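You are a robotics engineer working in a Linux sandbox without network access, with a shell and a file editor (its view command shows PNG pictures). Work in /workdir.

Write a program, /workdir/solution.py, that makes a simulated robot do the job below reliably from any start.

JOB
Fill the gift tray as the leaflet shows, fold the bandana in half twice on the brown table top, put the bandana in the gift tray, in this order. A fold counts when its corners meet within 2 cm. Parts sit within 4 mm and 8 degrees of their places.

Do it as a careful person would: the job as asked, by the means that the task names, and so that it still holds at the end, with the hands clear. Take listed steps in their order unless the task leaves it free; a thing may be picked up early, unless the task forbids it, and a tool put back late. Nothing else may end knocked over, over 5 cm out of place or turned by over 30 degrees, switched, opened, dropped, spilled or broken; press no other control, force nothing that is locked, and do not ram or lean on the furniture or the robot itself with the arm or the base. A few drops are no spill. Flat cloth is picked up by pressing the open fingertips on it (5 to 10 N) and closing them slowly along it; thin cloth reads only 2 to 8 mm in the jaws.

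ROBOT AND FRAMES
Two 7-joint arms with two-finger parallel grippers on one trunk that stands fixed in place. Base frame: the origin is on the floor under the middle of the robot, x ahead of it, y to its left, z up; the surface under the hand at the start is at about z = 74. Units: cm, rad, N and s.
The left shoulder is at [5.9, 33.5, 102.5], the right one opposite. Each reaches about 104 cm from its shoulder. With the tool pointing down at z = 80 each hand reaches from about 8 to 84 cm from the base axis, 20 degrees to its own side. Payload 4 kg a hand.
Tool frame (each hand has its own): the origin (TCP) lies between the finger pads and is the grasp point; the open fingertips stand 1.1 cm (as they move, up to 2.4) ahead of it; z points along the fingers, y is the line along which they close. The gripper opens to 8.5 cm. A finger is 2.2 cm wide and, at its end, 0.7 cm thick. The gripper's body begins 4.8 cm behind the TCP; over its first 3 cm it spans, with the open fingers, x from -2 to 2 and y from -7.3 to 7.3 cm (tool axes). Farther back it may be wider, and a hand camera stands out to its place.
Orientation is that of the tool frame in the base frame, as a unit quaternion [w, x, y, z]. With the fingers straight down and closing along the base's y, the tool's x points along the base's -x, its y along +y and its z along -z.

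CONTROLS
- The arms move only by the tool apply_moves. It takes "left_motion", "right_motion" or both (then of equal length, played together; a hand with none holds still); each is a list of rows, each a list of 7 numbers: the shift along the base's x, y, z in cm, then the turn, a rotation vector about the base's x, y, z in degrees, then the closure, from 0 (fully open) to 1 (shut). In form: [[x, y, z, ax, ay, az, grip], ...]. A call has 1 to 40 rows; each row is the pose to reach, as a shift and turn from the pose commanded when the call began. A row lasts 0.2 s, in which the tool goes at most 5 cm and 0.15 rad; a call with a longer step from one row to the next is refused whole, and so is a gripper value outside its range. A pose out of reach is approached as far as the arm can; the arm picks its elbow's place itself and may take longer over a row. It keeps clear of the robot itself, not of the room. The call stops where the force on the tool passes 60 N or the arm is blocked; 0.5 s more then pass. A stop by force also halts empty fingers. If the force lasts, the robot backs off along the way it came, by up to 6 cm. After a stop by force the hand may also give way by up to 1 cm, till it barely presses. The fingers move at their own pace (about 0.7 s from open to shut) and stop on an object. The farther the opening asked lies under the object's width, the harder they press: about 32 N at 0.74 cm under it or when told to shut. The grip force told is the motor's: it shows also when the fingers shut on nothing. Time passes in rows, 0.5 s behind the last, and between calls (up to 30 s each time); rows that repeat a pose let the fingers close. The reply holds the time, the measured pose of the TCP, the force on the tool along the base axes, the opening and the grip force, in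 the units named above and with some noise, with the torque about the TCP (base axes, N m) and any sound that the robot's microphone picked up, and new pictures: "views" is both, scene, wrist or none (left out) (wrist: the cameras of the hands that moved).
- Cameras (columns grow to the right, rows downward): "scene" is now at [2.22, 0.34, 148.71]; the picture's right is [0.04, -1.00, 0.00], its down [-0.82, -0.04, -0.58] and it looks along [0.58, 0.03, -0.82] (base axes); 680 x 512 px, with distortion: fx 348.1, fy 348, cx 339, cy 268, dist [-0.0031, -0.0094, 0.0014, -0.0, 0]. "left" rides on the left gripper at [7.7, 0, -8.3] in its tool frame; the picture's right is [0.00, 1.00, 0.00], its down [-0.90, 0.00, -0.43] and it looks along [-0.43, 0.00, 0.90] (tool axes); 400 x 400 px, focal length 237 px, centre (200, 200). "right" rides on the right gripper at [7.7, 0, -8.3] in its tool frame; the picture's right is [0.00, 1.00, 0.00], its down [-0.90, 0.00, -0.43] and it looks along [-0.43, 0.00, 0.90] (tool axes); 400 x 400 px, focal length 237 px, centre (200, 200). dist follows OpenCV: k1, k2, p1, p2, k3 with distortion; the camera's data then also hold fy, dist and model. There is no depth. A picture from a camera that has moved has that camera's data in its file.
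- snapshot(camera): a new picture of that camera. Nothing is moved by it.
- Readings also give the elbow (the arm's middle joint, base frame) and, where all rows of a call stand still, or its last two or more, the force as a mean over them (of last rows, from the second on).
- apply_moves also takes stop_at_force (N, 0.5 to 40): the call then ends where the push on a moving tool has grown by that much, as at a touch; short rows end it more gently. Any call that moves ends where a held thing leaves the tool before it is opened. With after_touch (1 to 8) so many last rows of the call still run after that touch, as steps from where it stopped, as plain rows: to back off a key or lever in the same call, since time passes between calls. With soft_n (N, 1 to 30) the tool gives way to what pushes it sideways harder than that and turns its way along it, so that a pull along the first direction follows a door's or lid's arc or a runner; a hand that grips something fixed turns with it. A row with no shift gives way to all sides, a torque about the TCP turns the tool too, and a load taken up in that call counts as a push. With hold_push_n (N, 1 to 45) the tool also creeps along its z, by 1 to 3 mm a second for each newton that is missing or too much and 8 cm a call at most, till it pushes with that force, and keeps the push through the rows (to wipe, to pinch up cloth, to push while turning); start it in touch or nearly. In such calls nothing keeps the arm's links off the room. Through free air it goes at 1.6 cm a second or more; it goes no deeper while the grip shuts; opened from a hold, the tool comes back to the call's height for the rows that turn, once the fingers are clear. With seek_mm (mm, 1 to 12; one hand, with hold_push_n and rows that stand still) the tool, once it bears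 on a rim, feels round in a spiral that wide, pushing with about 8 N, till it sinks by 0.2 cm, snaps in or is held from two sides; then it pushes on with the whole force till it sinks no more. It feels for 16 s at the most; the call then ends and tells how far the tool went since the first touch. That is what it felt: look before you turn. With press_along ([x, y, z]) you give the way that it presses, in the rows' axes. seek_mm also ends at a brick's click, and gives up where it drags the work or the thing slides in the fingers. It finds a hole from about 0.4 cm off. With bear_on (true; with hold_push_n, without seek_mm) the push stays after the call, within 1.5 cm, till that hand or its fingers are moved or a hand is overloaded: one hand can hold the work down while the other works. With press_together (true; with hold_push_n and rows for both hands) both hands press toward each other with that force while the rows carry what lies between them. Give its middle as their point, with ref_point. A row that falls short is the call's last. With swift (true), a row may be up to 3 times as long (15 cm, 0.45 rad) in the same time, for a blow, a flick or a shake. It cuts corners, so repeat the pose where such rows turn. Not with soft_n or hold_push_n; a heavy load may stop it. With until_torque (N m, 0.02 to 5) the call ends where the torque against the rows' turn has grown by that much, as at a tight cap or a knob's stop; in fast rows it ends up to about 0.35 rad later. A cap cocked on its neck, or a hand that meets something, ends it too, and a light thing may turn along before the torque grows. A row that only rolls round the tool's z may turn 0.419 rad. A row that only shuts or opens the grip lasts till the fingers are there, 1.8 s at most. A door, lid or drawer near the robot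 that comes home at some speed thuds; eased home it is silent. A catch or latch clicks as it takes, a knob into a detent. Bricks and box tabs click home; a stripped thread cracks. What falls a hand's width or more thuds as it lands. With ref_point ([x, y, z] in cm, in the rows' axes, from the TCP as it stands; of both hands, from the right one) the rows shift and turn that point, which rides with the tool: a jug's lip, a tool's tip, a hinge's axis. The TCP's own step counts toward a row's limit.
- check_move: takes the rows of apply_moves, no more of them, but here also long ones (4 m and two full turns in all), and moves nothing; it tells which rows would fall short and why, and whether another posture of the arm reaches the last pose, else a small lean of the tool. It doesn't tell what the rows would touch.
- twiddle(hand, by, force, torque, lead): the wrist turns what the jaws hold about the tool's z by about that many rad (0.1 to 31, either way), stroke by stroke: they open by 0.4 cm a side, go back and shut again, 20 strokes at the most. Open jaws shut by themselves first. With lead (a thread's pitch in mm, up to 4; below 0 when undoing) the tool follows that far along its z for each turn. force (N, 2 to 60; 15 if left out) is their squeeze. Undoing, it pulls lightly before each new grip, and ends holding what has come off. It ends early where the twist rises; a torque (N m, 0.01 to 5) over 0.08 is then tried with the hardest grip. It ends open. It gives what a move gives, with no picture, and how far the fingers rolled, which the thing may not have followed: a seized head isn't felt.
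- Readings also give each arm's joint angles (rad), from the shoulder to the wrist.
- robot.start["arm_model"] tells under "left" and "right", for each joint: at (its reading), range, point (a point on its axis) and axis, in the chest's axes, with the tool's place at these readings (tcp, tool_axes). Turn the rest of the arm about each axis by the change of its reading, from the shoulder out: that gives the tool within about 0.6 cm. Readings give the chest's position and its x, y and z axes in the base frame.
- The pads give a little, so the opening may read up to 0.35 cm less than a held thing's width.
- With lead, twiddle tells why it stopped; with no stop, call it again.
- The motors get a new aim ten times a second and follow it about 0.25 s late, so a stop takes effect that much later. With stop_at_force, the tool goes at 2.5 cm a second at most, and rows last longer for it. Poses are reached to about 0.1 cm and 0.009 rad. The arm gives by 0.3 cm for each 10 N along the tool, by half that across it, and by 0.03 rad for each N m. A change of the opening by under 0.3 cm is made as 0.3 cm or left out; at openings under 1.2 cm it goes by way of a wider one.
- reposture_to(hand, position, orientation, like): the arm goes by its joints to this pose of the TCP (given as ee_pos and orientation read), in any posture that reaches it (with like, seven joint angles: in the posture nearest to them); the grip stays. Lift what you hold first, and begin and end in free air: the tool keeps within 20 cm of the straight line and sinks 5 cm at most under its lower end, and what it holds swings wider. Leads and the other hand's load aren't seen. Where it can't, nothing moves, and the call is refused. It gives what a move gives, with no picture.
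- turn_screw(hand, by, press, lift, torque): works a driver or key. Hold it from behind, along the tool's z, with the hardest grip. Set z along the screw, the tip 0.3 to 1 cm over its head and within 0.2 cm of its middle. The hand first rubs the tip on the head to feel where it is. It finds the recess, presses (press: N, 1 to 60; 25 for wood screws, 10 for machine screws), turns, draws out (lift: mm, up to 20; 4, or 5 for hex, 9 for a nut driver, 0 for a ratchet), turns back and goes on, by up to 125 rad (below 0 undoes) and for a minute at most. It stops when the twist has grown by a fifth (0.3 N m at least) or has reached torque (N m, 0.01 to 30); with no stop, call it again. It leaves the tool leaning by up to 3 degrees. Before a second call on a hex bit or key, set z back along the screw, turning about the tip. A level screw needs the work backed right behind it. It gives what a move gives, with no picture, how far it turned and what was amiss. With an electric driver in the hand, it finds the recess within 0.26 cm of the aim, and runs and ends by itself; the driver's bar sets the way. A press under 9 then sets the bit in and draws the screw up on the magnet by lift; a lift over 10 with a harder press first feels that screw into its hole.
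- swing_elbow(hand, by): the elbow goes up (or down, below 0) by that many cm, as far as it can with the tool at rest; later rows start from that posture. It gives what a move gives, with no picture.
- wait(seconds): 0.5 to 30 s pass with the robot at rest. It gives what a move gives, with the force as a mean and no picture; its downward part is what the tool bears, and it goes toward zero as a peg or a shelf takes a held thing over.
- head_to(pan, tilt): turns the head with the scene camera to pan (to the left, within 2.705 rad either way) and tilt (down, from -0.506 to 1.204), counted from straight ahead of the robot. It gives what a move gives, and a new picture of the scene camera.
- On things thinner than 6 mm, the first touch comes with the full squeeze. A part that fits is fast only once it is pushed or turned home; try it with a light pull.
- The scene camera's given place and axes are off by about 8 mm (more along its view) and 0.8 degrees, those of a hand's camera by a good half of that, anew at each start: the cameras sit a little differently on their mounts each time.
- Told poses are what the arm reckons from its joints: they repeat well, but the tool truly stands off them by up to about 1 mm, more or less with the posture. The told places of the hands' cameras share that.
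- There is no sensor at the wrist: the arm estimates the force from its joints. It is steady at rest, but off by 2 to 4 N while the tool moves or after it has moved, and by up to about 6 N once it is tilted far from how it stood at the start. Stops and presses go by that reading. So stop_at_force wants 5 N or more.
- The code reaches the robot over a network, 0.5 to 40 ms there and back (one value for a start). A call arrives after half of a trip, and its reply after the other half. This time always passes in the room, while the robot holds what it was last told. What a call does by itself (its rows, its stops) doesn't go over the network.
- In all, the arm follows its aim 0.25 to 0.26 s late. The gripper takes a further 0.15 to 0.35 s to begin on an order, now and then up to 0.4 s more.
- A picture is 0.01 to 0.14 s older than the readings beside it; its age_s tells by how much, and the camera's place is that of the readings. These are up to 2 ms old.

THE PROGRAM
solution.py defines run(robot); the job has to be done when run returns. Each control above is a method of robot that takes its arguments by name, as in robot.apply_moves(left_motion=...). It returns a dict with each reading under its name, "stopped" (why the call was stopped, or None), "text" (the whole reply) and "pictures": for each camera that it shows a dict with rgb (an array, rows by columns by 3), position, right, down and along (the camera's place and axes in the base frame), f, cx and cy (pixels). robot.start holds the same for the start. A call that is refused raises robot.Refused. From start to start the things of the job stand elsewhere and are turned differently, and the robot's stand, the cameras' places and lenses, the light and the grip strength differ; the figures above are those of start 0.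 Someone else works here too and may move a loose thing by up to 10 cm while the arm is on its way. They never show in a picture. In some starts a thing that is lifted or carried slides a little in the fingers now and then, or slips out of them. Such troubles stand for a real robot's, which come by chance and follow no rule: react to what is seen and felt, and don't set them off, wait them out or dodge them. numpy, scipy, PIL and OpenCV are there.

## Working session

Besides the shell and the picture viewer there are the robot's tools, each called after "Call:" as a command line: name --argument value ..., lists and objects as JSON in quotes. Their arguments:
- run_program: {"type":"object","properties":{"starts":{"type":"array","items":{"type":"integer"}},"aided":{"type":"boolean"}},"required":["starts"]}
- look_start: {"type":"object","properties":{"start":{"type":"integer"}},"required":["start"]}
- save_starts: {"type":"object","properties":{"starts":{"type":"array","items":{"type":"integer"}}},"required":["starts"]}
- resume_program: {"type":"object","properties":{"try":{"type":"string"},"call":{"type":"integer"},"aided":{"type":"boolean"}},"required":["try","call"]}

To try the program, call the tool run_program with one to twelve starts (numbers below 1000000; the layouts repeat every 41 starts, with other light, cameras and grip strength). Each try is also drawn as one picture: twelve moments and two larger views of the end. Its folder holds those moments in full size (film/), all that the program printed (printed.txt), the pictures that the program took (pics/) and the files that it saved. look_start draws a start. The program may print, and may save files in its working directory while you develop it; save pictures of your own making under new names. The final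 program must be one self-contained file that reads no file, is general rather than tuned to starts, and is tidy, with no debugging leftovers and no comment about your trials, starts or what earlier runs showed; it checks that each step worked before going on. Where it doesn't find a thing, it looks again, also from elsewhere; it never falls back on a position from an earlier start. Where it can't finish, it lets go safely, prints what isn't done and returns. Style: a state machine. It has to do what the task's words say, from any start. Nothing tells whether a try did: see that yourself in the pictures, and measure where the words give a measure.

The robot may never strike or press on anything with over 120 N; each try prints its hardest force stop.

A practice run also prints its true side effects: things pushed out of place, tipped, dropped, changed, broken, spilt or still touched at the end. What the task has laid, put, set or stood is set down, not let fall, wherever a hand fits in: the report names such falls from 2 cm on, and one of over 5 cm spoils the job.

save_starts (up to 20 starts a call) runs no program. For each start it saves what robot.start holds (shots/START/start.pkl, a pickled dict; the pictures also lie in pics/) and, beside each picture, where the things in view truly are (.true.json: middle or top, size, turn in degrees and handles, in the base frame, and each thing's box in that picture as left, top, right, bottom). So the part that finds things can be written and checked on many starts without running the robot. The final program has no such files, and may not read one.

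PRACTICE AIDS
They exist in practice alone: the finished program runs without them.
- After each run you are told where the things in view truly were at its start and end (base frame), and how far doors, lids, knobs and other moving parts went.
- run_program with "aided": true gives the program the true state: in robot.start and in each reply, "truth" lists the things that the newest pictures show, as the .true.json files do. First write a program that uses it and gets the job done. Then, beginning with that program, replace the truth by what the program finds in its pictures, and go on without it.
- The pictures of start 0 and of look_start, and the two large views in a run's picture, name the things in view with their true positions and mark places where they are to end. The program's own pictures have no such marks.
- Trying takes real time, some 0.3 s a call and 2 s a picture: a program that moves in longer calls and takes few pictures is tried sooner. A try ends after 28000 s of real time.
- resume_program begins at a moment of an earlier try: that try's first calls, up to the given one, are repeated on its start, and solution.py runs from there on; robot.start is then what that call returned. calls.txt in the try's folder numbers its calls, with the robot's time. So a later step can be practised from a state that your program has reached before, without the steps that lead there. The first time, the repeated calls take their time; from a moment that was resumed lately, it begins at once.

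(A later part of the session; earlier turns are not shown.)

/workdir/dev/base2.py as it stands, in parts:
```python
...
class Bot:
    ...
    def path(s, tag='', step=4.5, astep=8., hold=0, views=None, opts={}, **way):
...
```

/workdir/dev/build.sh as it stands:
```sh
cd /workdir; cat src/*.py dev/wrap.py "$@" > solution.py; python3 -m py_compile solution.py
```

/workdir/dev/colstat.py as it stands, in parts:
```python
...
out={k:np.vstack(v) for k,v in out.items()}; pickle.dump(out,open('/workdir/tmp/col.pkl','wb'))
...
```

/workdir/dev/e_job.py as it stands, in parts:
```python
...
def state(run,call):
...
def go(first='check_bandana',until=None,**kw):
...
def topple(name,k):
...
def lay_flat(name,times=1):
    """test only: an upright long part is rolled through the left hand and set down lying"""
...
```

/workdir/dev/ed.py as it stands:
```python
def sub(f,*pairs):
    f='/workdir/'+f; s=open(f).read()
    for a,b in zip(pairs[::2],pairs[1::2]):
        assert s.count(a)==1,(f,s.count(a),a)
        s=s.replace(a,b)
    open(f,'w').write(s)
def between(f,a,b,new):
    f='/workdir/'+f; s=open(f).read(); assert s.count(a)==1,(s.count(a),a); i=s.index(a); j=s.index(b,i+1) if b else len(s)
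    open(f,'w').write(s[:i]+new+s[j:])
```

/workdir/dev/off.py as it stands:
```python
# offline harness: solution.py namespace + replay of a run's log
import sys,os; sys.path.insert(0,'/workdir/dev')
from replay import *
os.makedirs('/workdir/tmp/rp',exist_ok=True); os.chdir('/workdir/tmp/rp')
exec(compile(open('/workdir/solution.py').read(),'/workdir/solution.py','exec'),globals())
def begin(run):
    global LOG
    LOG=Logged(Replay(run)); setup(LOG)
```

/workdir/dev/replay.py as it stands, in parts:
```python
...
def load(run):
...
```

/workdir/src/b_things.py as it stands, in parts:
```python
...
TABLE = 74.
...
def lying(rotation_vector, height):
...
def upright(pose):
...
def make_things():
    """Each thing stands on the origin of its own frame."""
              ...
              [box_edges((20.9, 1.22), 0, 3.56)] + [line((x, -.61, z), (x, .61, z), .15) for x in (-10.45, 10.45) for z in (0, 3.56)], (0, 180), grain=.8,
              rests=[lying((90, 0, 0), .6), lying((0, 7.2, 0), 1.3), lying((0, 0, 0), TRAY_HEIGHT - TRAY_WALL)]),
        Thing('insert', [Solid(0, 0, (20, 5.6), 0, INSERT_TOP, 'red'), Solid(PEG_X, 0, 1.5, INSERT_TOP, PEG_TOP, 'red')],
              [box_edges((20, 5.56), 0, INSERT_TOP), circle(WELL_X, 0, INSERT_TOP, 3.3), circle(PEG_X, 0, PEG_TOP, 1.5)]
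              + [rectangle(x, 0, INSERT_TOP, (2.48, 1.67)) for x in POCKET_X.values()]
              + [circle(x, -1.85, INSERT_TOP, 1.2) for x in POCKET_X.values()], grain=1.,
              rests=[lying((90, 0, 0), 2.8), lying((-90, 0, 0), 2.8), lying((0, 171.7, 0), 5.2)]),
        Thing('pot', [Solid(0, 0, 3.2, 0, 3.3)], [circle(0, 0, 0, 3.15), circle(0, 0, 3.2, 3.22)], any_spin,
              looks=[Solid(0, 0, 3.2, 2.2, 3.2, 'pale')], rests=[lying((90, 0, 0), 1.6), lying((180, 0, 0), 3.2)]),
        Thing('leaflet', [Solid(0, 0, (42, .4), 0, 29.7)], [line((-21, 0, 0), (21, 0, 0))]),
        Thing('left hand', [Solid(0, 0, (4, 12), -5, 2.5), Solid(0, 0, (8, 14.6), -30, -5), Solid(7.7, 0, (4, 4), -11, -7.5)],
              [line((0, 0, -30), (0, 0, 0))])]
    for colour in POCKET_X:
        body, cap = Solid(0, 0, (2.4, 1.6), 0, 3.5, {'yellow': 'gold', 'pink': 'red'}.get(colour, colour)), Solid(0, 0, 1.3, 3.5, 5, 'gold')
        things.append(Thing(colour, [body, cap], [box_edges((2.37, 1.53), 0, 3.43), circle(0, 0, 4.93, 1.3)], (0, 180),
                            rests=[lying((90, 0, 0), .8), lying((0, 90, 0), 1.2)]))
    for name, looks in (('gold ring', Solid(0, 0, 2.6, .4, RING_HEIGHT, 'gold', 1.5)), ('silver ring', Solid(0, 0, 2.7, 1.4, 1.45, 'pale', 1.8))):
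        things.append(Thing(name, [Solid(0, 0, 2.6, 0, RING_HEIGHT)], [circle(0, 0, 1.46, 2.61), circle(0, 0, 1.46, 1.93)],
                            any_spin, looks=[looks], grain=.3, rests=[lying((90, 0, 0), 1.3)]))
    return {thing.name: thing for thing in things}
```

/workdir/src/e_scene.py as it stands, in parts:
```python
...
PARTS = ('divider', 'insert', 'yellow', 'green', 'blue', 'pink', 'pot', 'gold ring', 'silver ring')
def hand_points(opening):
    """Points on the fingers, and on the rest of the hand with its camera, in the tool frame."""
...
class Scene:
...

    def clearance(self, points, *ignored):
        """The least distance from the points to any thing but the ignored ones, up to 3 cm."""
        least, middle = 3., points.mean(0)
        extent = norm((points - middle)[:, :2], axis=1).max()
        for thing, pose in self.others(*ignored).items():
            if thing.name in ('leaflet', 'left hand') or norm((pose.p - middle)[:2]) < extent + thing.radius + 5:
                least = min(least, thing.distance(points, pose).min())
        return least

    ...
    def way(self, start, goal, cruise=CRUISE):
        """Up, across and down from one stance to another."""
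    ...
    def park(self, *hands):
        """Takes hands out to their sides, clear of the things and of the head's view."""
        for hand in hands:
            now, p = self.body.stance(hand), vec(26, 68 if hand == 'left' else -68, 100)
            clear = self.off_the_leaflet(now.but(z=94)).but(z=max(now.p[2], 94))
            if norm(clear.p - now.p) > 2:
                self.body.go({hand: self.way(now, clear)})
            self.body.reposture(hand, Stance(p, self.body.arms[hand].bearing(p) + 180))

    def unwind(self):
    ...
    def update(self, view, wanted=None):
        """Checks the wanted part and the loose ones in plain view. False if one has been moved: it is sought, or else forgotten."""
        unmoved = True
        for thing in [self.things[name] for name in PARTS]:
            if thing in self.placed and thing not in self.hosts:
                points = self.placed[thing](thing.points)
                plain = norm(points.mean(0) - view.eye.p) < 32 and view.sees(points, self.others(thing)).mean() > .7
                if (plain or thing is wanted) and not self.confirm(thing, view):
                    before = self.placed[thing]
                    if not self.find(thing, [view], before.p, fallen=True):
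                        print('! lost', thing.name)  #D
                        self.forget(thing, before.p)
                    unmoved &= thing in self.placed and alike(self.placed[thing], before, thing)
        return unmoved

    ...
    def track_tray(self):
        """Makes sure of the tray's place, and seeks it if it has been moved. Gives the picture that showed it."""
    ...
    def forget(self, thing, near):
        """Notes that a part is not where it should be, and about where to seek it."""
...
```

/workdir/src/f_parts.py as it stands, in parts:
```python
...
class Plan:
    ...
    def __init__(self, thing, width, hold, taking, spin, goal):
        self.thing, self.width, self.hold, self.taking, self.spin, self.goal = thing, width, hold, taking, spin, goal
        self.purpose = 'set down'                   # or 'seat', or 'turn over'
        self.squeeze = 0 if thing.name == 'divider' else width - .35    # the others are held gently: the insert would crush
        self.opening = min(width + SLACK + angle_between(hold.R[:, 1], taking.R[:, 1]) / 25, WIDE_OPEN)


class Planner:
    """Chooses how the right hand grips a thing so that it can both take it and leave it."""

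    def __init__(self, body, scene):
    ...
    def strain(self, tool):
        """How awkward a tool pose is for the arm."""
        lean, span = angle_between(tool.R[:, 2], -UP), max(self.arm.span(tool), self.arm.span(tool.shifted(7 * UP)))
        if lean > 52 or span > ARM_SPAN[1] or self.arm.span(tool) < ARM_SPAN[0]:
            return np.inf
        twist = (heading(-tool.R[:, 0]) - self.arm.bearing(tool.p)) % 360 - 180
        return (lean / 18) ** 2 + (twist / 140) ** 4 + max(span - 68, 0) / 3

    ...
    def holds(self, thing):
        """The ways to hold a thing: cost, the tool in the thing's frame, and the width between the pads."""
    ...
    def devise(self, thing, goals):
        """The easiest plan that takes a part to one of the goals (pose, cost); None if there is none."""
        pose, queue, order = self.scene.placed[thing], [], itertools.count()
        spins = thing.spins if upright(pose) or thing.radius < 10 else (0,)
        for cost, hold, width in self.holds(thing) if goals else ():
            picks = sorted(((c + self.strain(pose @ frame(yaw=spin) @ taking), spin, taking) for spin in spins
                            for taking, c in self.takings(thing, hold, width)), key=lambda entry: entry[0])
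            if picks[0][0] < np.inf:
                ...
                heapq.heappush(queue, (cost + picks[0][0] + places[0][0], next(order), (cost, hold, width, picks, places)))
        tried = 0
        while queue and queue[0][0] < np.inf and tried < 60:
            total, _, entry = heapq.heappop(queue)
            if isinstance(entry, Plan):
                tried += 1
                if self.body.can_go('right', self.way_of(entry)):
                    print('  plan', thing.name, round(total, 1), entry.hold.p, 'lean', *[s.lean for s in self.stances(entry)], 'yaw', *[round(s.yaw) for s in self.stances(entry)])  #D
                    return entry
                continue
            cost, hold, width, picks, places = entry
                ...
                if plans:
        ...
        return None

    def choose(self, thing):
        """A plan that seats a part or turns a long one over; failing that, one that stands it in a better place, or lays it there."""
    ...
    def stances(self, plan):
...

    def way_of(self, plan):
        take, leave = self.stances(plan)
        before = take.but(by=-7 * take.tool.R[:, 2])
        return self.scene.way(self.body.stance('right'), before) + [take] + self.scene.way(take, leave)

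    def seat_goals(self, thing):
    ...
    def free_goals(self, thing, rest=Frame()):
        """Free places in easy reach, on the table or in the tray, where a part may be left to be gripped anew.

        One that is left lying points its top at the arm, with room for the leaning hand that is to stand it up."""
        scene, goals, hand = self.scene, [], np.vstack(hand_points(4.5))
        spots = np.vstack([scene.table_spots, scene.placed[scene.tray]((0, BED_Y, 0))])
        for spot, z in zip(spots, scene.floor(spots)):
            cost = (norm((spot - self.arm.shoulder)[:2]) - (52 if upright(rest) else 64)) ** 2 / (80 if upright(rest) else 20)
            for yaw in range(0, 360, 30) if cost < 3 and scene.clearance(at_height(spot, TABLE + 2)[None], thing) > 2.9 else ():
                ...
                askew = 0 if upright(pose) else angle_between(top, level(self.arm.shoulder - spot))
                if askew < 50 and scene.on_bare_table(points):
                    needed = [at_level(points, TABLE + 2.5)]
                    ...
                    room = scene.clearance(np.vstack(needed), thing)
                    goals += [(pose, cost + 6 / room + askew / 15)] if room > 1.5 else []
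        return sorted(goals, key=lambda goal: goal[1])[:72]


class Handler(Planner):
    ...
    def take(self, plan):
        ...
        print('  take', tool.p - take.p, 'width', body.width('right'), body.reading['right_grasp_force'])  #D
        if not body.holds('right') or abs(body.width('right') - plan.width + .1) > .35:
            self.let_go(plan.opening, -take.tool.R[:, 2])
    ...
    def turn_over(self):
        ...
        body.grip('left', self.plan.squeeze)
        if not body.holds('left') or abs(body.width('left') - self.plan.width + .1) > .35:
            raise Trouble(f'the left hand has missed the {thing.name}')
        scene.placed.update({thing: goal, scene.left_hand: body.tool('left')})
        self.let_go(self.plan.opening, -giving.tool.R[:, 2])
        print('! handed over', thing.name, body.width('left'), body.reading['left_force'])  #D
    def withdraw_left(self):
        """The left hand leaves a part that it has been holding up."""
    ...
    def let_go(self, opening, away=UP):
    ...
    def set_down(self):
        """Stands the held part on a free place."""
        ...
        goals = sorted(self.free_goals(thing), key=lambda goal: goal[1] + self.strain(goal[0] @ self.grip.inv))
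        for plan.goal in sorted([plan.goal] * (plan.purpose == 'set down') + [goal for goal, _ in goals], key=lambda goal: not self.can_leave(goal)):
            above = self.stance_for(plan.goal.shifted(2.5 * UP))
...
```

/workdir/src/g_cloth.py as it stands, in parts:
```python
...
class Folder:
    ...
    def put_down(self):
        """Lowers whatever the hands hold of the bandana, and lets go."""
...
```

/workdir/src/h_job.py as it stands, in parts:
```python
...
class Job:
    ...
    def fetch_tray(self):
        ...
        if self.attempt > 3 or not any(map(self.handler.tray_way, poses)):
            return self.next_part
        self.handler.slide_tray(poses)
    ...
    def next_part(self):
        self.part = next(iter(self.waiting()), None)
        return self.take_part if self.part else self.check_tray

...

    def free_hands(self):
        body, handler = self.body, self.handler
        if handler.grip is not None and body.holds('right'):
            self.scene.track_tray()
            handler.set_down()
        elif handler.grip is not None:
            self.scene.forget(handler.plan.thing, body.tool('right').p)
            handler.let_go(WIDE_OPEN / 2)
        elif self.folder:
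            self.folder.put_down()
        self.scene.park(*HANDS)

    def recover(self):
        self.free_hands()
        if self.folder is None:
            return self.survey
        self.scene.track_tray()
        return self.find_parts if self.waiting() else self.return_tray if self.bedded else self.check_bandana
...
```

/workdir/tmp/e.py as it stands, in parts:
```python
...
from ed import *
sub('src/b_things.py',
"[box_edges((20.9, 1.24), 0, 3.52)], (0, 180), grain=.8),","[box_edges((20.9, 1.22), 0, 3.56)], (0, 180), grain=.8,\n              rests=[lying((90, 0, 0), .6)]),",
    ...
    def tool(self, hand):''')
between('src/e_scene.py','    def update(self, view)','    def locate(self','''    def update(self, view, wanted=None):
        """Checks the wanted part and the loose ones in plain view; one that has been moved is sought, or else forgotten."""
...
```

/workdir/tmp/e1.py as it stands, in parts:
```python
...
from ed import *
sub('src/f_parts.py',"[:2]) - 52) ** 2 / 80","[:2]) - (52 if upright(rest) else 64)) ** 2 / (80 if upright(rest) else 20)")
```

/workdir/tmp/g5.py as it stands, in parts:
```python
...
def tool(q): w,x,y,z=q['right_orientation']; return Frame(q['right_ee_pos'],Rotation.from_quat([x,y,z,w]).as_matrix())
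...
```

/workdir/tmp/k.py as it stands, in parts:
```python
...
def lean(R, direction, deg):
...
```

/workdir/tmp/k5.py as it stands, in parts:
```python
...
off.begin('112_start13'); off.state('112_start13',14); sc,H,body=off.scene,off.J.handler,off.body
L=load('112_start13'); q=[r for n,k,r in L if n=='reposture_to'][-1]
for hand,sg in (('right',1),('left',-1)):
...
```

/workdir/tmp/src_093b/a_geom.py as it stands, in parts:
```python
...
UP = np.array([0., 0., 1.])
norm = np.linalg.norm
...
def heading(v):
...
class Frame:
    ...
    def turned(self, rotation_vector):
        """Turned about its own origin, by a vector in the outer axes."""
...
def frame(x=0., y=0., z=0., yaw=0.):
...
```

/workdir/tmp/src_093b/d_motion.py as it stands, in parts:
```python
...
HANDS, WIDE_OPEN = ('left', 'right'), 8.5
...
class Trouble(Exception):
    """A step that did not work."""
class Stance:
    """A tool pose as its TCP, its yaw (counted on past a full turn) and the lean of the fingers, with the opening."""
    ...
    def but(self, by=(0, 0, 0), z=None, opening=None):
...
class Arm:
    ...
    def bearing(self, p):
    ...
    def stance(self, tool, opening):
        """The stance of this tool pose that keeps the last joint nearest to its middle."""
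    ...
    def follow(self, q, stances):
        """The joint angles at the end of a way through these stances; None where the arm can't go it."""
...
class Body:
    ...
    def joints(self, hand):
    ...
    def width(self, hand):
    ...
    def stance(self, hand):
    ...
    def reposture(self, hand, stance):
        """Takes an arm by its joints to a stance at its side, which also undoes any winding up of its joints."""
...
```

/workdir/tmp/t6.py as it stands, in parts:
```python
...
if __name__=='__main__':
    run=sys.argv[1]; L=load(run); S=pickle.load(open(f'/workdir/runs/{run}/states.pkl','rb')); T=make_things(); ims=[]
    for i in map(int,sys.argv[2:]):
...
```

View /workdir/tmp/m.png

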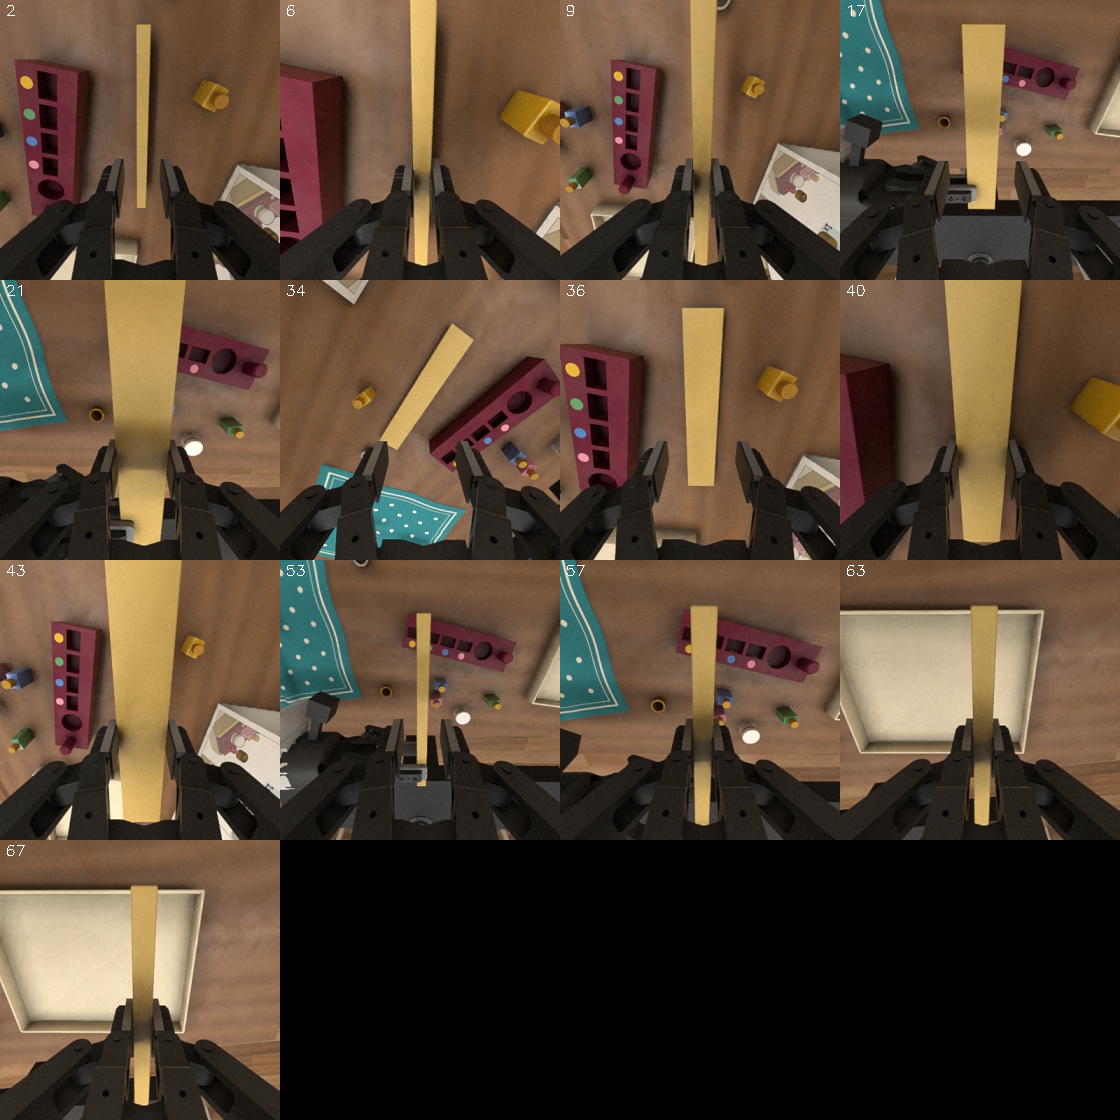

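```bash
cd /workdir && python3 - <<'E'
import sys; sys.path.insert(0,'dev')
from ed import *
sub('src/f_parts.py',
"""        if not body.holds('left') or abs(body.width('left') - self.plan.width + .1) > .35:
            raise Trouble(f'the left hand has missed the {thing.name}')
        scene.placed.update({thing: goal, scene.left_hand: body.tool('left')})
""","""        scene.placed[scene.left_hand] = body.tool('left')
        if not self.plan.fits(body, 'left'):
            self.withdraw_left()
            raise Trouble(f'the left hand has missed the {thing.name}')
        scene.placed[thing] = goal
""",
"""        if not body.holds('right') or abs(body.width('right') - plan.width + .1) > .35:""","""        if not plan.fits(body, 'right'):""",
"""[plan.goal] * (plan.purpose == 'set down')""","""[plan.goal] * (plan.purpose != 'seat')""",
""" / 25, WIDE_OPEN)
""",""" / 25, WIDE_OPEN)

    def fits(self, body, hand):
        \"\"\"Whether a hand holds something of the part's width.\"\"\"
        return body.holds(hand) and abs(body.width(hand) - self.width + .1) < .35
""")
sub('src/e_scene.py',
"""            if thing in self.placed and thing not in self.hosts:
                points""","""            if thing in self.placed and thing not in self.hosts and not (thing is wanted and self.left_holds_part()):
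                points""",
"""    def clearance(self, points""","""    def left_holds_part(self):
        return self.left_hand in self.placed and self.body.holds('left')

    def clearance(self, points""",
"""            self.body.reposture(hand, Stance(p, self.body.arms[hand].bearing(p) + 180))
""","""            rest = Stance(p, self.body.arms[hand].bearing(p) + 180)
            try:
                self.body.reposture(hand, rest)
            except self.body.robot.Refused:
                self.body.go({hand: [Stance(p * (1.8, .7, 1), clear.yaw, opening=clear.opening)]})
                self.body.reposture(hand, rest)
""")
between('src/h_job.py','    def free_hands(self):','    def recover(self):',
'''    def free_hands(self):
        body, scene, handler = self.body, self.scene, self.handler
        if handler.grip is not None or not scene.left_holds_part():
            handler.withdraw_left()
        if handler.grip is not None and body.holds('right'):
            scene.track_tray()
            handler.set_down()
        elif handler.grip is not None:
            scene.forget(handler.plan.thing, body.tool('right').p)
            handler.let_go(WIDE_OPEN / 2)
        elif scene.left_holds_part():
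            return scene.park('right')
        elif self.folder:
            self.folder.put_down()
        scene.park(*HANDS)

''')
E
cat >> dev/e_job.py <<'E'
def only(name):
    """stop once this part is checked"""
    chk=J.check_part
    def check_part():
        r=chk(); return None if scene.things[name] in scene.hosts else r
    J.check_part=check_part; go('find_parts')
E
sh dev/build.sh dev/e_job.py
cat > tmp/queue.txt <<'E'
state('112_start13',36); lay_flat('insert',2); only('insert')
state('112_start13',140); topple('pot',1); only('pot')
state('112_start13',156); topple('gold ring',1); only('gold ring')
E
```

```text
(no output)
```

Call:
resume_program --try "112_start13" --call 36 --aided true

```text
start 13: the program ran to its end; ended at 235 s after 71 calls; force stops 0; side effects: none; picture: runs/115_start13/film.png
truly, at the start (base frame, cm): gift tray middle [52.8, -39.3, 75.5], turned 172.0 degrees; divider bar middle [66.8, -4.4, 75.8], turned 88.0 degrees; velvet insert middle [56.2, -6.6, 77.3], turned -103.0 degrees; yellow miniature middle [74.1, -0.2, 76.5], turned -115.0 degrees; green miniature middle [44.3, -15.6, 76.5], turned 98.0 degrees; blue miniature middle [48.0, -4.0, 76.5], turned 85.0 degrees; pink miniature middle [44.5, -3.1, 76.5], turned 104.0 degrees; hand cream pot middle [40.3, -9.4, 75.6], turned 91.0 degrees; gold scarf ring middle [45.8, 7.8, 74.7], turned -34.0 degrees; silver scarf ring middle [69.3, 10.1, 74.7], turned -92.0 degrees; bandana middle [58.0, 31.6, 74.2], its own corners [[39.5, 45.1, 74.2], [43.9, 13.6, 74.1], [76.3, 17.2, 74.3], [72.2, 50.0, 74.1]], 94% lying open; brown table top top [70.5, 2.0, 74.0], turned -90.0 degrees; gift tray top [53.3, -35.6, 74.4], turned 172.0 degrees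; leaflet middle [85.4, -32.7, 87.3], turned -101.0 degrees
truly, at the end (base frame, cm): gift tray middle [53.1, -39.8, 75.5], turned 172.0 degrees; divider bar middle [52.2, -46.5, 76.2], turned 172.0 degrees; velvet insert middle [51.5, -50.6, 77.7], turned 172.0 degrees; yellow miniature middle [74.1, -0.2, 76.5], turned -115.0 degrees; green miniature middle [44.3, -15.6, 76.5], turned 98.0 degrees; blue miniature middle [48.0, -4.0, 76.5], turned 85.0 degrees; pink miniature middle [44.5, -3.1, 76.5], turned 104.0 degrees; hand cream pot middle [40.3, -9.4, 75.6], turned 91.0 degrees; gold scarf ring middle [45.8, 7.8, 74.7], turned -34.0 degrees; silver scarf ring middle [69.3, 10.1, 74.7], turned -92.0 degrees; bandana middle [58.0, 31.6, 74.2], its own corners [[39.5, 45.1, 74.2], [43.9, 13.6, 74.1], [76.3, 17.2, 74.3], [72.2, 50.0, 74.1]], 94% lying open; brown table top top [70.5, 2.0, 74.0], turned -90.0 degrees; gift tray top [53.6, -36.0, 74.4], turned 172.0 degrees; leaflet middle [85.4, -32.7, 87.3], turned -101.0 degrees
ok
! END divider -0.04 -0.17 -0.00 insert 0.08 0.06 -0.00 yellow -7.17 -53.05 -2.60 green 17.10 -33.66 -2.60 blue 11.95 -45.66 -2.60 pink 12.44 -46.06 -2.60 pot 12.07 -39.24 -2.60 gold ring 5.38 -57.04 -4.20 silver ring -17.57 -62.59 -5.70 | cloth 46.2 at 5.1 -67.5 top 76.0 real 264
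```

Call:
resume_program --try "112_start13" --call 140 --aided true

```text
start 13: the program ran to its end; ended at 257 s after 0 calls; force stops 0; side effects: none; picture: runs/116_start13/film.png
truly, at the start (base frame, cm): gift tray middle [52.8, -39.3, 75.5], turned 172.0 degrees; divider bar middle [66.8, -4.4, 75.8], turned 88.0 degrees; velvet insert middle [56.2, -6.6, 77.3], turned -103.0 degrees; yellow miniature middle [74.1, -0.2, 76.5], turned -115.0 degrees; green miniature middle [44.3, -15.6, 76.5], turned 98.0 degrees; blue miniature middle [48.0, -4.0, 76.5], turned 85.0 degrees; pink miniature middle [44.5, -3.1, 76.5], turned 104.0 degrees; hand cream pot middle [40.3, -9.4, 75.6], turned 91.0 degrees; gold scarf ring middle [45.8, 7.8, 74.7], turned -34.0 degrees; silver scarf ring middle [69.3, 10.1, 74.7], turned -92.0 degrees; bandana middle [58.0, 31.6, 74.2], its own corners [[39.5, 45.1, 74.2], [43.9, 13.6, 74.1], [76.3, 17.2, 74.3], [72.2, 50.0, 74.1]], 94% lying open; brown table top top [70.5, 2.0, 74.0], turned -90.0 degrees; gift tray top [53.3, -35.6, 74.4], turned 172.0 degrees; leaflet middle [85.4, -32.7, 87.3], turned -101.0 degrees
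truly, at the end (base frame, cm): gift tray middle [53.1, -39.8, 75.5], turned 172.0 degrees; divider bar middle [52.2, -46.5, 76.2], turned 173.0 degrees; velvet insert middle [51.6, -50.7, 77.7], turned 173.0 degrees; yellow miniature middle [59.7, -51.7, 79.1], turned 173.0 degrees; green miniature middle [56.6, -51.3, 79.1], turned -8.0 degrees; blue miniature middle [53.5, -50.9, 79.1], turned -8.0 degrees; pink miniature middle [50.5, -50.6, 79.1], turned -7.0 degrees; hand cream pot middle [40.3, -9.4, 75.6], turned 91.0 degrees; gold scarf ring middle [45.8, 7.8, 74.7], turned -34.0 degrees; silver scarf ring middle [69.3, 10.1, 74.7], turned -92.0 degrees; bandana middle [58.0, 31.6, 74.2], its own corners [[39.5, 45.1, 74.2], [43.9, 13.6, 74.1], [76.3, 17.2, 74.3], [72.2, 50.0, 74.1]], 94% lying open; brown table top top [70.5, 2.0, 74.0], turned -90.0 degrees; gift tray top [53.6, -36.0, 74.4], turned 172.0 degrees; leaflet middle [85.4, -32.7, 87.3], turned -101.0 degrees
AttributeError: 'NoneType' object has no attribute 'thing'
! END divider -0.04 -0.17 -0.00 insert -0.03 0.14 -0.00 pot 11.50 -39.62 -2.60 gold ring 4.50 -57.36 -4.20 silver ring -18.55 -62.50 -5.70 | cloth 46.2 at 5.1 -67.5 top 76.0 real 1
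```

Call:
resume_program --try "112_start13" --call 156 --aided true

```text
start 13: the program ran to its end; ended at 279 s after 0 calls; force stops 0; side effects: none; picture: runs/117_start13/film.png
truly, at the start (base frame, cm): gift tray middle [52.8, -39.3, 75.5], turned 172.0 degrees; divider bar middle [66.8, -4.4, 75.8], turned 88.0 degrees; velvet insert middle [56.2, -6.6, 77.3], turned -103.0 degrees; yellow miniature middle [74.1, -0.2, 76.5], turned -115.0 degrees; green miniature middle [44.3, -15.6, 76.5], turned 98.0 degrees; blue miniature middle [48.0, -4.0, 76.5], turned 85.0 degrees; pink miniature middle [44.5, -3.1, 76.5], turned 104.0 degrees; hand cream pot middle [40.3, -9.4, 75.6], turned 91.0 degrees; gold scarf ring middle [45.8, 7.8, 74.7], turned -34.0 degrees; silver scarf ring middle [69.3, 10.1, 74.7], turned -92.0 degrees; bandana middle [58.0, 31.6, 74.2], its own corners [[39.5, 45.1, 74.2], [43.9, 13.6, 74.1], [76.3, 17.2, 74.3], [72.2, 50.0, 74.1]], 94% lying open; brown table top top [70.5, 2.0, 74.0], turned -90.0 degrees; gift tray top [53.3, -35.6, 74.4], turned 172.0 degrees; leaflet middle [85.4, -32.7, 87.3], turned -101.0 degrees
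truly, at the end (base frame, cm): gift tray middle [53.1, -39.8, 75.5], turned 172.0 degrees; divider bar middle [52.2, -46.5, 76.2], turned 173.0 degrees; velvet insert middle [51.6, -50.7, 77.7], turned 172.0 degrees; yellow miniature middle [59.7, -51.7, 79.1], turned 172.0 degrees; green miniature middle [56.6, -51.3, 79.1], turned -8.0 degrees; blue miniature middle [53.5, -50.9, 79.1], turned -8.0 degrees; pink miniature middle [50.4, -50.5, 79.1], turned -7.0 degrees; hand cream pot middle [46.9, -50.0, 78.2], turned 85.0 degrees; gold scarf ring middle [45.8, 7.8, 74.7], turned -34.0 degrees; silver scarf ring middle [69.3, 10.1, 74.7], turned -92.0 degrees; bandana middle [58.0, 31.6, 74.2], its own corners [[39.5, 45.1, 74.2], [43.9, 13.6, 74.1], [76.3, 17.2, 74.3], [72.2, 50.0, 74.1]], 94% lying open; brown table top top [70.5, 2.0, 74.0], turned -90.0 degrees; gift tray top [53.6, -36.0, 74.4], turned 172.0 degrees; leaflet middle [85.4, -32.7, 87.3], turned -101.0 degrees
AttributeError: 'NoneType' object has no attribute 'thing'
! END divider -0.04 -0.17 -0.00 insert -0.03 0.14 -0.00 gold ring 5.50 -57.12 -4.20 silver ring -17.46 -62.67 -5.70 | cloth 46.2 at 5.1 -67.5 top 76.0 real 1
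```

```bash
cd /workdir && grep -E '^!|found|plan|STATE|held' runs/115_start13/calls.log | cut -c1-120 | head -50; cat > tmp/p2.py <<'E'
# chains of regrips for fallen parts, offline
import sys,time,io,contextlib; sys.path.insert(0,'/workdir/tmp')
from t6 import *
import off
rng=np.random.default_rng(int(sys.argv[1])); names=sys.argv[2].split(',')
for run in sys.argv[3:]:
    L=load(run); S=pickle.load(open(f'/workdir/runs/{run}/states.pkl','rb')); off.begin(run)
    for name in names:
      for k in range(1,len(make_things()[name].rests)):
        key=min(k_ for k_,s in S.items() if len(s['hosts'])==PARTS.index(name) and s['name'] in('next_part','find_parts','take_part'))
        off.state(run,key); sc,H=off.scene,off.J.handler; off.body.reading={**L[0][2],**[r for n,kw,r in L if n=='reposture_to'][1]}; t=sc.things[name]
        for _ in range(50):
            pose=frame(*(sc.placed[t].p[:2]+rng.normal(size=2)*4),TABLE,rng.uniform(0,360))@t.rests[k]
            if sc.clearance(pose(t.points),t)>.3: break
        sc.placed[t]=pose; out=[]; t0=time.time()
        try:
          with contextlib.redirect_stdout(io.StringIO()):
            for step in range(5):
                p=H.choose(t); out.append(p.purpose[:4]+('' if upright(p.goal) else '_'))
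                if p.purpose!='set down': break
                sc.placed[t]=p.goal
        except off.Trouble as e: out.append('FAIL')
        print(run,name,k,'at %.0f room %.1f'%(norm((pose.p-H.arm.shoulder)[:2]),sc.clearance(pose(t.points),t)),out,'%.0fs'%(time.time()-t0),flush=True)
E
python3 tmp/p2.py 0 'pot,gold ring,yellow' 112_start13 112_start12 112_start10
```

```text
! job state('112_start13',36); lay_flat('insert',2); only('insert')
  plan insert -3.0 [0.  0.  4.2] lean [0. 0.] [0. 0.] yaw 257 257
  held 112 0.68 [-0.03 -0.04  0.02] [-0.   -0.21  0.15]
  held 113 0.69 [ 0.   -0.    0.03] [ 0.12 -0.13  0.03]
! handed over insert 5.51 [1.1, 1.6, -2.5]
  plan insert -3.0 [ 0.  -3.5  1.9] lean [0. 0.] [0. 0.] yaw 180 180
  held 22 0.75 [ 0.01 -0.12 -0.  ] [-0.22  0.18 -0.39]
  held 27 0.81 [0.   0.01 0.06] [0.   0.62 0.07]
! handed over insert 3.76 [1.2, 1.7, -2.2]
  plan insert 0.2 [0.   0.   4.75] lean [0. 0.] [0. 0.] yaw 180 180
  held 150 0.77 [ 0.03 -0.08  0.15] [-0.17  0.06 -0.04]
! laid flat insert [56.12 -6.53 74.  ] [0. 0. 1.]
STATE find_parts None 0
  found insert 0.95 177 0.54 [56.02 -6.44 74.  ] 76.3 [ 0. -0.  1.]
  found insert 0.95 331 0.97 [56.03 -6.43 74.  ] -103.7 [0. 0. 1.]
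  found insert 0.92 99 0.38 [54.73 -5.77 76.8 ] 77.3 [ 0.  1. -0.]
  found insert 0.92 25 0.23 [58.17 -6.47 76.8 ] -100.2 [-0.  1. -0.]
  found insert 0.91 147 0.52 [55.12 -5.83 76.8 ] -103.5 [ 0. -1. -0.]
  found insert 0.91 45 0.42 [58.34 -6.61 76.8 ] 76.3 [ 0. -1.  0.]
  found insert 0.89 71 0.62 [56.51 -6.72 79.2 ] -106.8 [-0.14 -0.   -0.99]
  found insert 0.89 74 0.63 [56.31 -5.99 79.2 ] 77.4 [-0.14 -0.   -0.99]
STATE fetch_tray None 0
STATE next_part None 0
STATE take_part insert 0
  plan insert 1.3 [0.   0.   4.75] lean [ 0. -0.] [ 0.03 -0.06] yaw 256 172
  held 140 0.73 [-0.02 -0.05  0.04] [-0.26  0.37 -0.23]
STATE seat_part insert 0
  held 146 0.76 [-0.1  -0.03  0.02] [ 0.03 -0.26 -0.04]
STATE check_part insert 0
! END divider -0.04 -0.17 -0.00 insert 0.08 0.06 -0.00 yellow -7.17 -53.05 -2.60 green 17.10 -33.66 -2.60 blue 11.95 -45
112_start13 pot 1 at 42 room 3.0 ['set ', 'seat'] 3s
112_start13 pot 2 at 41 room 3.0 ['FAIL'] 3s
112_start13 gold ring 1 at 64 room 3.0 ['FAIL'] 3s
112_start13 yellow 1 at 70 room 3.0 ['set ', 'seat'] 2s
112_start13 yellow 2 at 67 room 3.0 ['set ', 'seat'] 2s
112_start12 pot 1 at 30 room 3.0 ['set ', 'seat'] 3s
112_start12 pot 2 at 37 room 3.0 ['FAIL'] 2s
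112_start12 gold ring 1 at 79 room 3.0 ['set ', 'seat'] 3s
112_start12 yellow 1 at 62 room 2.2 ['set _', 'set ', 'seat'] 6s
112_start12 yellow 2 at 55 room 3.0 ['set _', 'set ', 'seat'] 8s
112_start10 pot 1 at 49 room 3.0 ['set ', 'seat'] 3s
112_start10 pot 2 at 55 room 3.0 ['FAIL'] 2s
112_start10 gold ring 1 at 63 room 3.0 ['set ', 'seat'] 2s
112_start10 yellow 1 at 59 room 3.0 ['set _', 'set ', 'seat'] 2s
112_start10 yellow 2 at 61 room 3.0 ['set ', 'seat'] 1s
```

```bash
cd /workdir && python3 - <<'E'
import sys; sys.path.insert(0,'dev')
from ed import *
sub('src/b_things.py',"rests=[lying((90, 0, 0), 1.6), lying((180, 0, 0), 3.2)]","rests=[lying((0, 90, 0), 1.6), lying((180, 0, 0), 3.2)]",
"rests=[lying((90, 0, 0), 1.3)]","rests=[lying((0, 90, 0), 1.3)]")
sub('src/f_parts.py',
"scene, goals, hand = self.scene, [], np.vstack(hand_points(4.5))","scene, goals, hand = self.scene, collections.defaultdict(list), np.vstack(hand_points(4.5))",
"if askew < 50 and scene","if askew < 100 and scene",
"goals += [(pose, cost + 6 / room + askew / 15)] if room > 1.5 else []","goals[yaw] += [(pose, cost + 6 / room + askew / 15)] if room > 1.5 else []",
"return sorted(goals, key=lambda goal: goal[1])[:72]","return [goal for group in goals.values() for goal in sorted(group, key=lambda goal: goal[1])[:8]]",
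"(52 if upright(rest) else 64)) ** 2 / (80 if upright(rest) else 20)","(52 if upright(rest) else 62)) ** 2 / (80 if upright(rest) else 25)")
E
sh dev/build.sh dev/e_job.py; (python3 tmp/p2.py 0 'pot,gold ring,yellow' 112_start13 112_start12 112_start10 > tmp/o1.txt &  python3 tmp/p2.py 1 'pot,gold ring,blue,insert' 112_start15 112_start11 111_start41 > tmp/o2.txt; wait); cat tmp/o1.txt tmp/o2.txt
```

```text
112_start13 pot 1 at 42 room 3.0 ['set _', 'set ', 'seat'] 8s
112_start13 pot 2 at 41 room 3.0 ['set _', 'set ', 'seat'] 6s
112_start13 gold ring 1 at 64 room 3.0 ['set ', 'seat'] 3s
112_start13 yellow 1 at 70 room 3.0 ['set ', 'seat'] 3s
112_start13 yellow 2 at 67 room 3.0 ['set ', 'seat'] 2s
112_start12 pot 1 at 30 room 3.0 ['set _', 'set _', 'set _', 'set _', 'set _'] 25s
112_start12 pot 2 at 37 room 3.0 ['set _', 'set ', 'seat'] 7s
112_start12 gold ring 1 at 79 room 2.3 ['set _', 'set _', 'set _', 'set _', 'set _'] 28s
112_start12 yellow 1 at 62 room 2.2 ['set _', 'set _', 'set _', 'set _', 'set _'] 23s
112_start12 yellow 2 at 55 room 3.0 ['set _', 'set _', 'set _', 'set _', 'set _'] 31s
112_start10 pot 1 at 49 room 3.0 ['set _', 'set ', 'seat'] 5s
112_start10 pot 2 at 55 room 3.0 ['set _', 'set ', 'seat'] 5s
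112_start10 gold ring 1 at 63 room 3.0 ['set _', 'set ', 'seat'] 6s
112_start10 yellow 1 at 59 room 3.0 ['set _', 'set ', 'seat'] 3s
112_start10 yellow 2 at 61 room 3.0 ['set ', 'seat'] 2s
112_start15 pot 1 at 44 room 0.5 ['set _', 'set ', 'seat'] 13s
112_start15 pot 2 at 38 room 3.0 ['set _', 'set ', 'seat'] 6s
112_start15 gold ring 1 at 60 room 3.0 ['set ', 'seat'] 3s
112_start15 blue 1 at 51 room 3.0 ['set ', 'seat'] 3s
112_start15 blue 2 at 47 room 3.0 ['set ', 'seat'] 3s
112_start15 insert 1 at 67 room 3.0 ['turn_'] 0s
112_start15 insert 2 at 66 room 3.0 ['turn_'] 0s
112_start15 insert 3 at 63 room 3.0 ['turn_'] 0s
112_start11 pot 1 at 53 room 3.0 ['set _', 'set ', 'seat'] 8s
112_start11 pot 2 at 52 room 3.0 ['set _', 'set ', 'seat'] 7s
112_start11 gold ring 1 at 40 room 3.0 ['set _', 'set ', 'seat'] 8s
112_start11 blue 1 at 76 room 3.0 ['set ', 'seat'] 2s
112_start11 blue 2 at 72 room 3.0 ['FAIL'] 3s
112_start11 insert 1 at 57 room 3.0 ['turn_'] 0s
112_start11 insert 2 at 56 room 3.0 ['turn_'] 0s
112_start11 insert 3 at 57 room 3.0 ['turn_'] 0s
111_start41 pot 1 at 64 room 3.0 ['set ', 'seat'] 3s
111_start41 pot 2 at 61 room 3.0 ['set _', 'set ', 'seat'] 7s
111_start41 gold ring 1 at 31 room 3.0 ['set ', 'seat'] 3s
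111_start41 blue 1 at 48 room 3.0 ['set _', 'set ', 'seat'] 4s
111_start41 blue 2 at 45 room 3.0 ['set _', 'set ', 'seat'] 9s
111_start41 insert 1 at 50 room 0.3 ['turn_'] 0s
111_start41 insert 2 at 51 room 3.0 ['turn_'] 0s
111_start41 insert 3 at 44 room 0.9 ['turn_'] 0s
```

```bash
cd /workdir && cat > tmp/p3.py <<'E'
import sys,time,io,contextlib; sys.path.insert(0,'/workdir/tmp')
from t6 import *
import off
run,name='112_start12','yellow'
L=load(run); S=pickle.load(open(f'/workdir/runs/{run}/states.pkl','rb')); off.begin(run)
key=min(k_ for k_,s in S.items() if len(s['hosts'])==PARTS.index(name) and s['name'] in('next_part','find_parts','take_part'))
off.state(run,key); sc,H=off.scene,off.J.handler; off.body.reading={**L[0][2],**[r for n,kw,r in L if n=='reposture_to'][1]}; t=sc.things[name]
sc.placed[t]=frame(*sc.placed[t].p[:2],TABLE,200)@t.rests[1]
print(sc.table,len(sc.table_spots))
for g,c in sorted(H.free_goals(t,t.rests[1]),key=lambda g:g[1])[:6]: print(g.p,round(c,1),round(heading(g.R[:,2])-H.arm.bearing(g.p)))
for g,c in sorted(H.free_goals(t),key=lambda g:g[1])[::12]: print(g.p,round(c,1))
cg=off.body.can_go
def can_go(h,w): r=cg(h,w); print('can',r,end=' '); return r
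off.body.can_go=can_go
for k in range(3):
    p=H.choose(t); print(p.goal.p,p.goal.R[2],round(heading(p.goal.R[:,2])-H.arm.bearing(p.goal.p))); sc.placed[t]=p.goal
    if p.purpose=='seat': break
E
python3 tmp/p3.py
```

```text
[[ 35.28 -55.59]
 [ 97.31  43.86]] 414
[55.   4.  74.8] 2.5 -187
[55.   7.  74.8] 2.7 -190
[52.   4.  74.8] 2.9 -189
[58.   7.  74.8] 3.2 -188
[52.   7.  74.8] 3.3 -161
[ 67.  -11.   74.8] 3.4 -170
[ 55. -17.  74.] 2.0
[49. -5. 74.] 2.0
[43.  4. 74.] 2.0
[ 55. -14.  74.] 2.0
[46.  1. 74.] 2.0
[37.  7. 74.] 2.0
[46. -2. 74.] 2.0
[ 55. -20.  74.] 2.0
can False can False can False can False can False can False can False can False can False can False can False can False can False can False can False can False can False can False can False can False can False can False can False can False can False can False can False can False can False can False can False can False can False can False can False can False can False can False can False can False can False can False can False can False can False can False can False can True   plan yellow 3.7 [0.   1.87 1.7 ] lean [-0. -0.] [0. 0.] yaw 110 210
[55.   4.  74.8] [0. 1. 0.] -187
can False can False can False can False can False can False can False can False can False can False can False can False can False can False can False can False can False can False can False can False can False can False can False can False can False can False can False can False can False can False can False can False can False can False can False can False can False can False can False can False can False can False can False can False can False can False can False can True   plan yellow 3.1 [0.   1.87 1.7 ] lean [0. 0.] [0. 0.] yaw 210 210
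[55.   4.  74.8] [0. 1. 0.] -187
can False can False can False can False can False can False can False can False can False can False can False can False can False can False can False can False can False can False can False can False can False can False can False can False can False can False can False can False can False can False can False can False can False can False can False can False can False can False can False can False can False can False can False can False can False can False can False can True   plan yellow 3.1 [0.   1.87 1.7 ] lean [0. 0.] [0. 0.] yaw 210 210
[55.   4.  74.8] [0. 1. 0.] -187
```

```bash
cd /workdir && cat > tmp/p4.py <<'E'
exec(open('/workdir/tmp/p3.py').read().split('for g,c in')[0])
sc.placed[t]=frame(55,4,TABLE,0)@t.rests[1]; sc.placed[t]=sc.placed[t].turned((H.arm.bearing(sc.placed[t].p)-187-heading(sc.placed[t].R[:,2]))*UP)
cg=off.body.can_go; n=[0]
def can_go(h,w):
    r=cg(h,w); n[0]+=1
    if n[0]%6==1:
        out=[]
        for k in range(1,len(w)+1):
            q=H.arm.follow(off.body.joints('right'),[off.body.stance('right')]+w[:k]); out.append('%s y%d l%s -> %s'%(w[k-1].p.round(0),w[k-1].yaw,w[k-1].lean.round(0),None if q is None else q[[0,2,3,4,5,6]].round(1)))
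            if q is None: break
        print(*out[-2:],sep=' | ')
    return r
off.body.can_go=can_go
print(H.devise(t,H.free_goals(t))); print(H.arm.range)
E
python3 tmp/p4.py
```

```text
[[ 35.28 -55.59]
 [ 97.31  43.86]] 414
[52.  2. 89.] y210 l[39. 23.] -> [ 1.1  0.5  2.1 -2.8  0.3  2.5] | [39.  7. 89.] y180 l[-45.   0.] -> None
[52.  2. 89.] y210 l[39. 23.] -> [ 1.1  0.5  2.1 -2.8  0.3  2.5] | [45. -0. 89.] y300 l[ 22. -39.] -> None
[47. -1. 89.] y210 l[39. 23.] -> None
[47. -1. 89.] y210 l[39. 23.] -> None
[48. -0. 89.] y390 l[39. 23.] -> None
[47. -1. 89.] y390 l[39. 23.] -> None
[48. -0. 89.] y390 l[39. 23.] -> None
[47. -1. 89.] y390 l[39. 23.] -> None
None
[[-3.05  3.05]
 [-2.2   2.2 ]
 [-3.05  3.05]
 [ 0.03  2.53]
 [-3.05  3.05]
 [-2.04  2.04]
 [-3.05  3.05]]
```

```bash
cd /workdir && python3 - <<'E'
import sys; sys.path.insert(0,'dev')
from ed import *
sub('src/f_parts.py',
"""                tried += 1
                if self.body.can_go('right', self.way_of(entry)):
""","""                take, leave = self.stances(entry)
                key = entry.taking, entry.spin
                if key not in reached:
                    reached[key] = self.joints_at(take)
                tried += reached[key] is not None
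                if reached[key] is not None and self.arm.follow(reached[key], [take] + self.scene.way(take, leave)) is not None:
""",
"""        tried = 0
        while queue and queue[0][0] < np.inf and tried < 60:""","""        tried, reached = 0, {}
        while queue and queue[0][0] < np.inf and tried + len(reached) < 200:""",
"""    def way_of(self, plan):
        take, leave = self.stances(plan)
        before = take.but(by=-7 * take.tool.R[:, 2])
        return self.scene.way(self.body.stance('right'), before) + [take] + self.scene.way(take, leave)
""","""    def joints_at(self, take):
        \"\"\"The arm's joint angles once it has gone in to take a part; None if it can't get there.\"\"\"
        now = self.body.stance('right')
        return self.arm.follow(self.body.joints('right'), [now] + self.scene.way(now, take.but(by=-7 * take.tool.R[:, 2])) + [take])
""",
"if lean > 52 or","if lean > 62 or",
"if askew < 100 and scene","if askew < 110 and scene",
"6 / room + askew / 15)]","6 / room + abs(askew - 75) / 15)]",
"(52 if upright(rest) else 62)) ** 2 / (80 if upright(rest) else 25)","54) ** 2 / 80",
"points its top at the arm, with room","points its top aside and a little toward the arm, with room")
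E
sh dev/build.sh dev/e_job.py; (python3 tmp/p2.py 0 'pot,gold ring,yellow' 112_start13 112_start12 112_start10 > tmp/o1.txt &  python3 tmp/p2.py 1 'pot,gold ring,blue,divider' 112_start15 112_start11 111_start41 > tmp/o2.txt; wait); cat tmp/o1.txt tmp/o2.txt
```

```text
112_start13 pot 1 at 42 room 3.0 ['set ', 'seat'] 7s
112_start13 pot 2 at 41 room 3.0 ['set _', 'set ', 'seat'] 8s
112_start13 gold ring 1 at 64 room 3.0 ['set ', 'seat'] 4s
112_start13 yellow 1 at 70 room 3.0 ['set ', 'seat'] 4s
112_start13 yellow 2 at 67 room 3.0 ['set ', 'seat'] 2s
112_start12 pot 1 at 30 room 3.0 ['set _', 'set ', 'seat'] 7s
112_start12 pot 2 at 37 room 3.0 ['set _', 'set ', 'seat'] 8s
112_start12 gold ring 1 at 79 room 2.3 ['set ', 'seat'] 14s
112_start12 yellow 1 at 62 room 2.2 ['set ', 'seat'] 7s
112_start12 yellow 2 at 55 room 3.0 ['set ', 'seat'] 7s
112_start10 pot 1 at 49 room 3.0 ['set ', 'seat'] 3s
112_start10 pot 2 at 55 room 3.0 ['set _', 'set ', 'seat'] 6s
112_start10 gold ring 1 at 63 room 3.0 ['set ', 'seat'] 3s
112_start10 yellow 1 at 59 room 3.0 ['set _', 'set ', 'seat'] 6s
112_start10 yellow 2 at 61 room 3.0 ['set ', 'seat'] 4s
112_start15 pot 1 at 44 room 0.5 ['set ', 'seat'] 11s
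112_start15 pot 2 at 38 room 3.0 ['set _', 'set ', 'seat'] 9s
112_start15 gold ring 1 at 60 room 3.0 ['set ', 'seat'] 4s
112_start15 blue 1 at 51 room 3.0 ['set ', 'seat'] 3s
112_start15 blue 2 at 47 room 3.0 ['set ', 'seat'] 2s
112_start15 divider 1 at 76 room 1.2 ['FAIL'] 3s
112_start15 divider 2 at 75 room 3.0 ['seat'] 0s
112_start15 divider 3 at 76 room 2.0 ['seat'] 0s
112_start11 pot 1 at 48 room 3.0 ['set ', 'seat'] 3s
112_start11 pot 2 at 50 room 3.0 ['set _', 'set ', 'seat'] 8s
112_start11 gold ring 1 at 37 room 3.0 ['set ', 'seat'] 8s
112_start11 blue 1 at 70 room 3.0 ['set _', 'set ', 'seat'] 7s
112_start11 blue 2 at 74 room 3.0 ['FAIL'] 4s
112_start11 divider 1 at 61 room 0.7 ['turn_'] 0s
112_start11 divider 2 at 67 room 0.4 ['seat'] 0s
112_start11 divider 3 at 67 room 3.0 ['seat'] 0s
111_start41 pot 1 at 66 room 3.0 ['set _', 'set ', 'seat'] 7s
111_start41 pot 2 at 63 room 3.0 ['set _', 'set ', 'seat'] 6s
111_start41 gold ring 1 at 35 room 3.0 ['set ', 'seat'] 8s
111_start41 blue 1 at 52 room 3.0 ['set _', 'set ', 'seat'] 12s
111_start41 blue 2 at 48 room 3.0 ['set ', 'seat'] 8s
111_start41 divider 1 at 73 room 1.5 ['turn_'] 0s
111_start41 divider 2 at 69 room 0.4 ['seat'] 1s
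111_start41 divider 3 at 72 room 1.4 ['seat'] 0s
```

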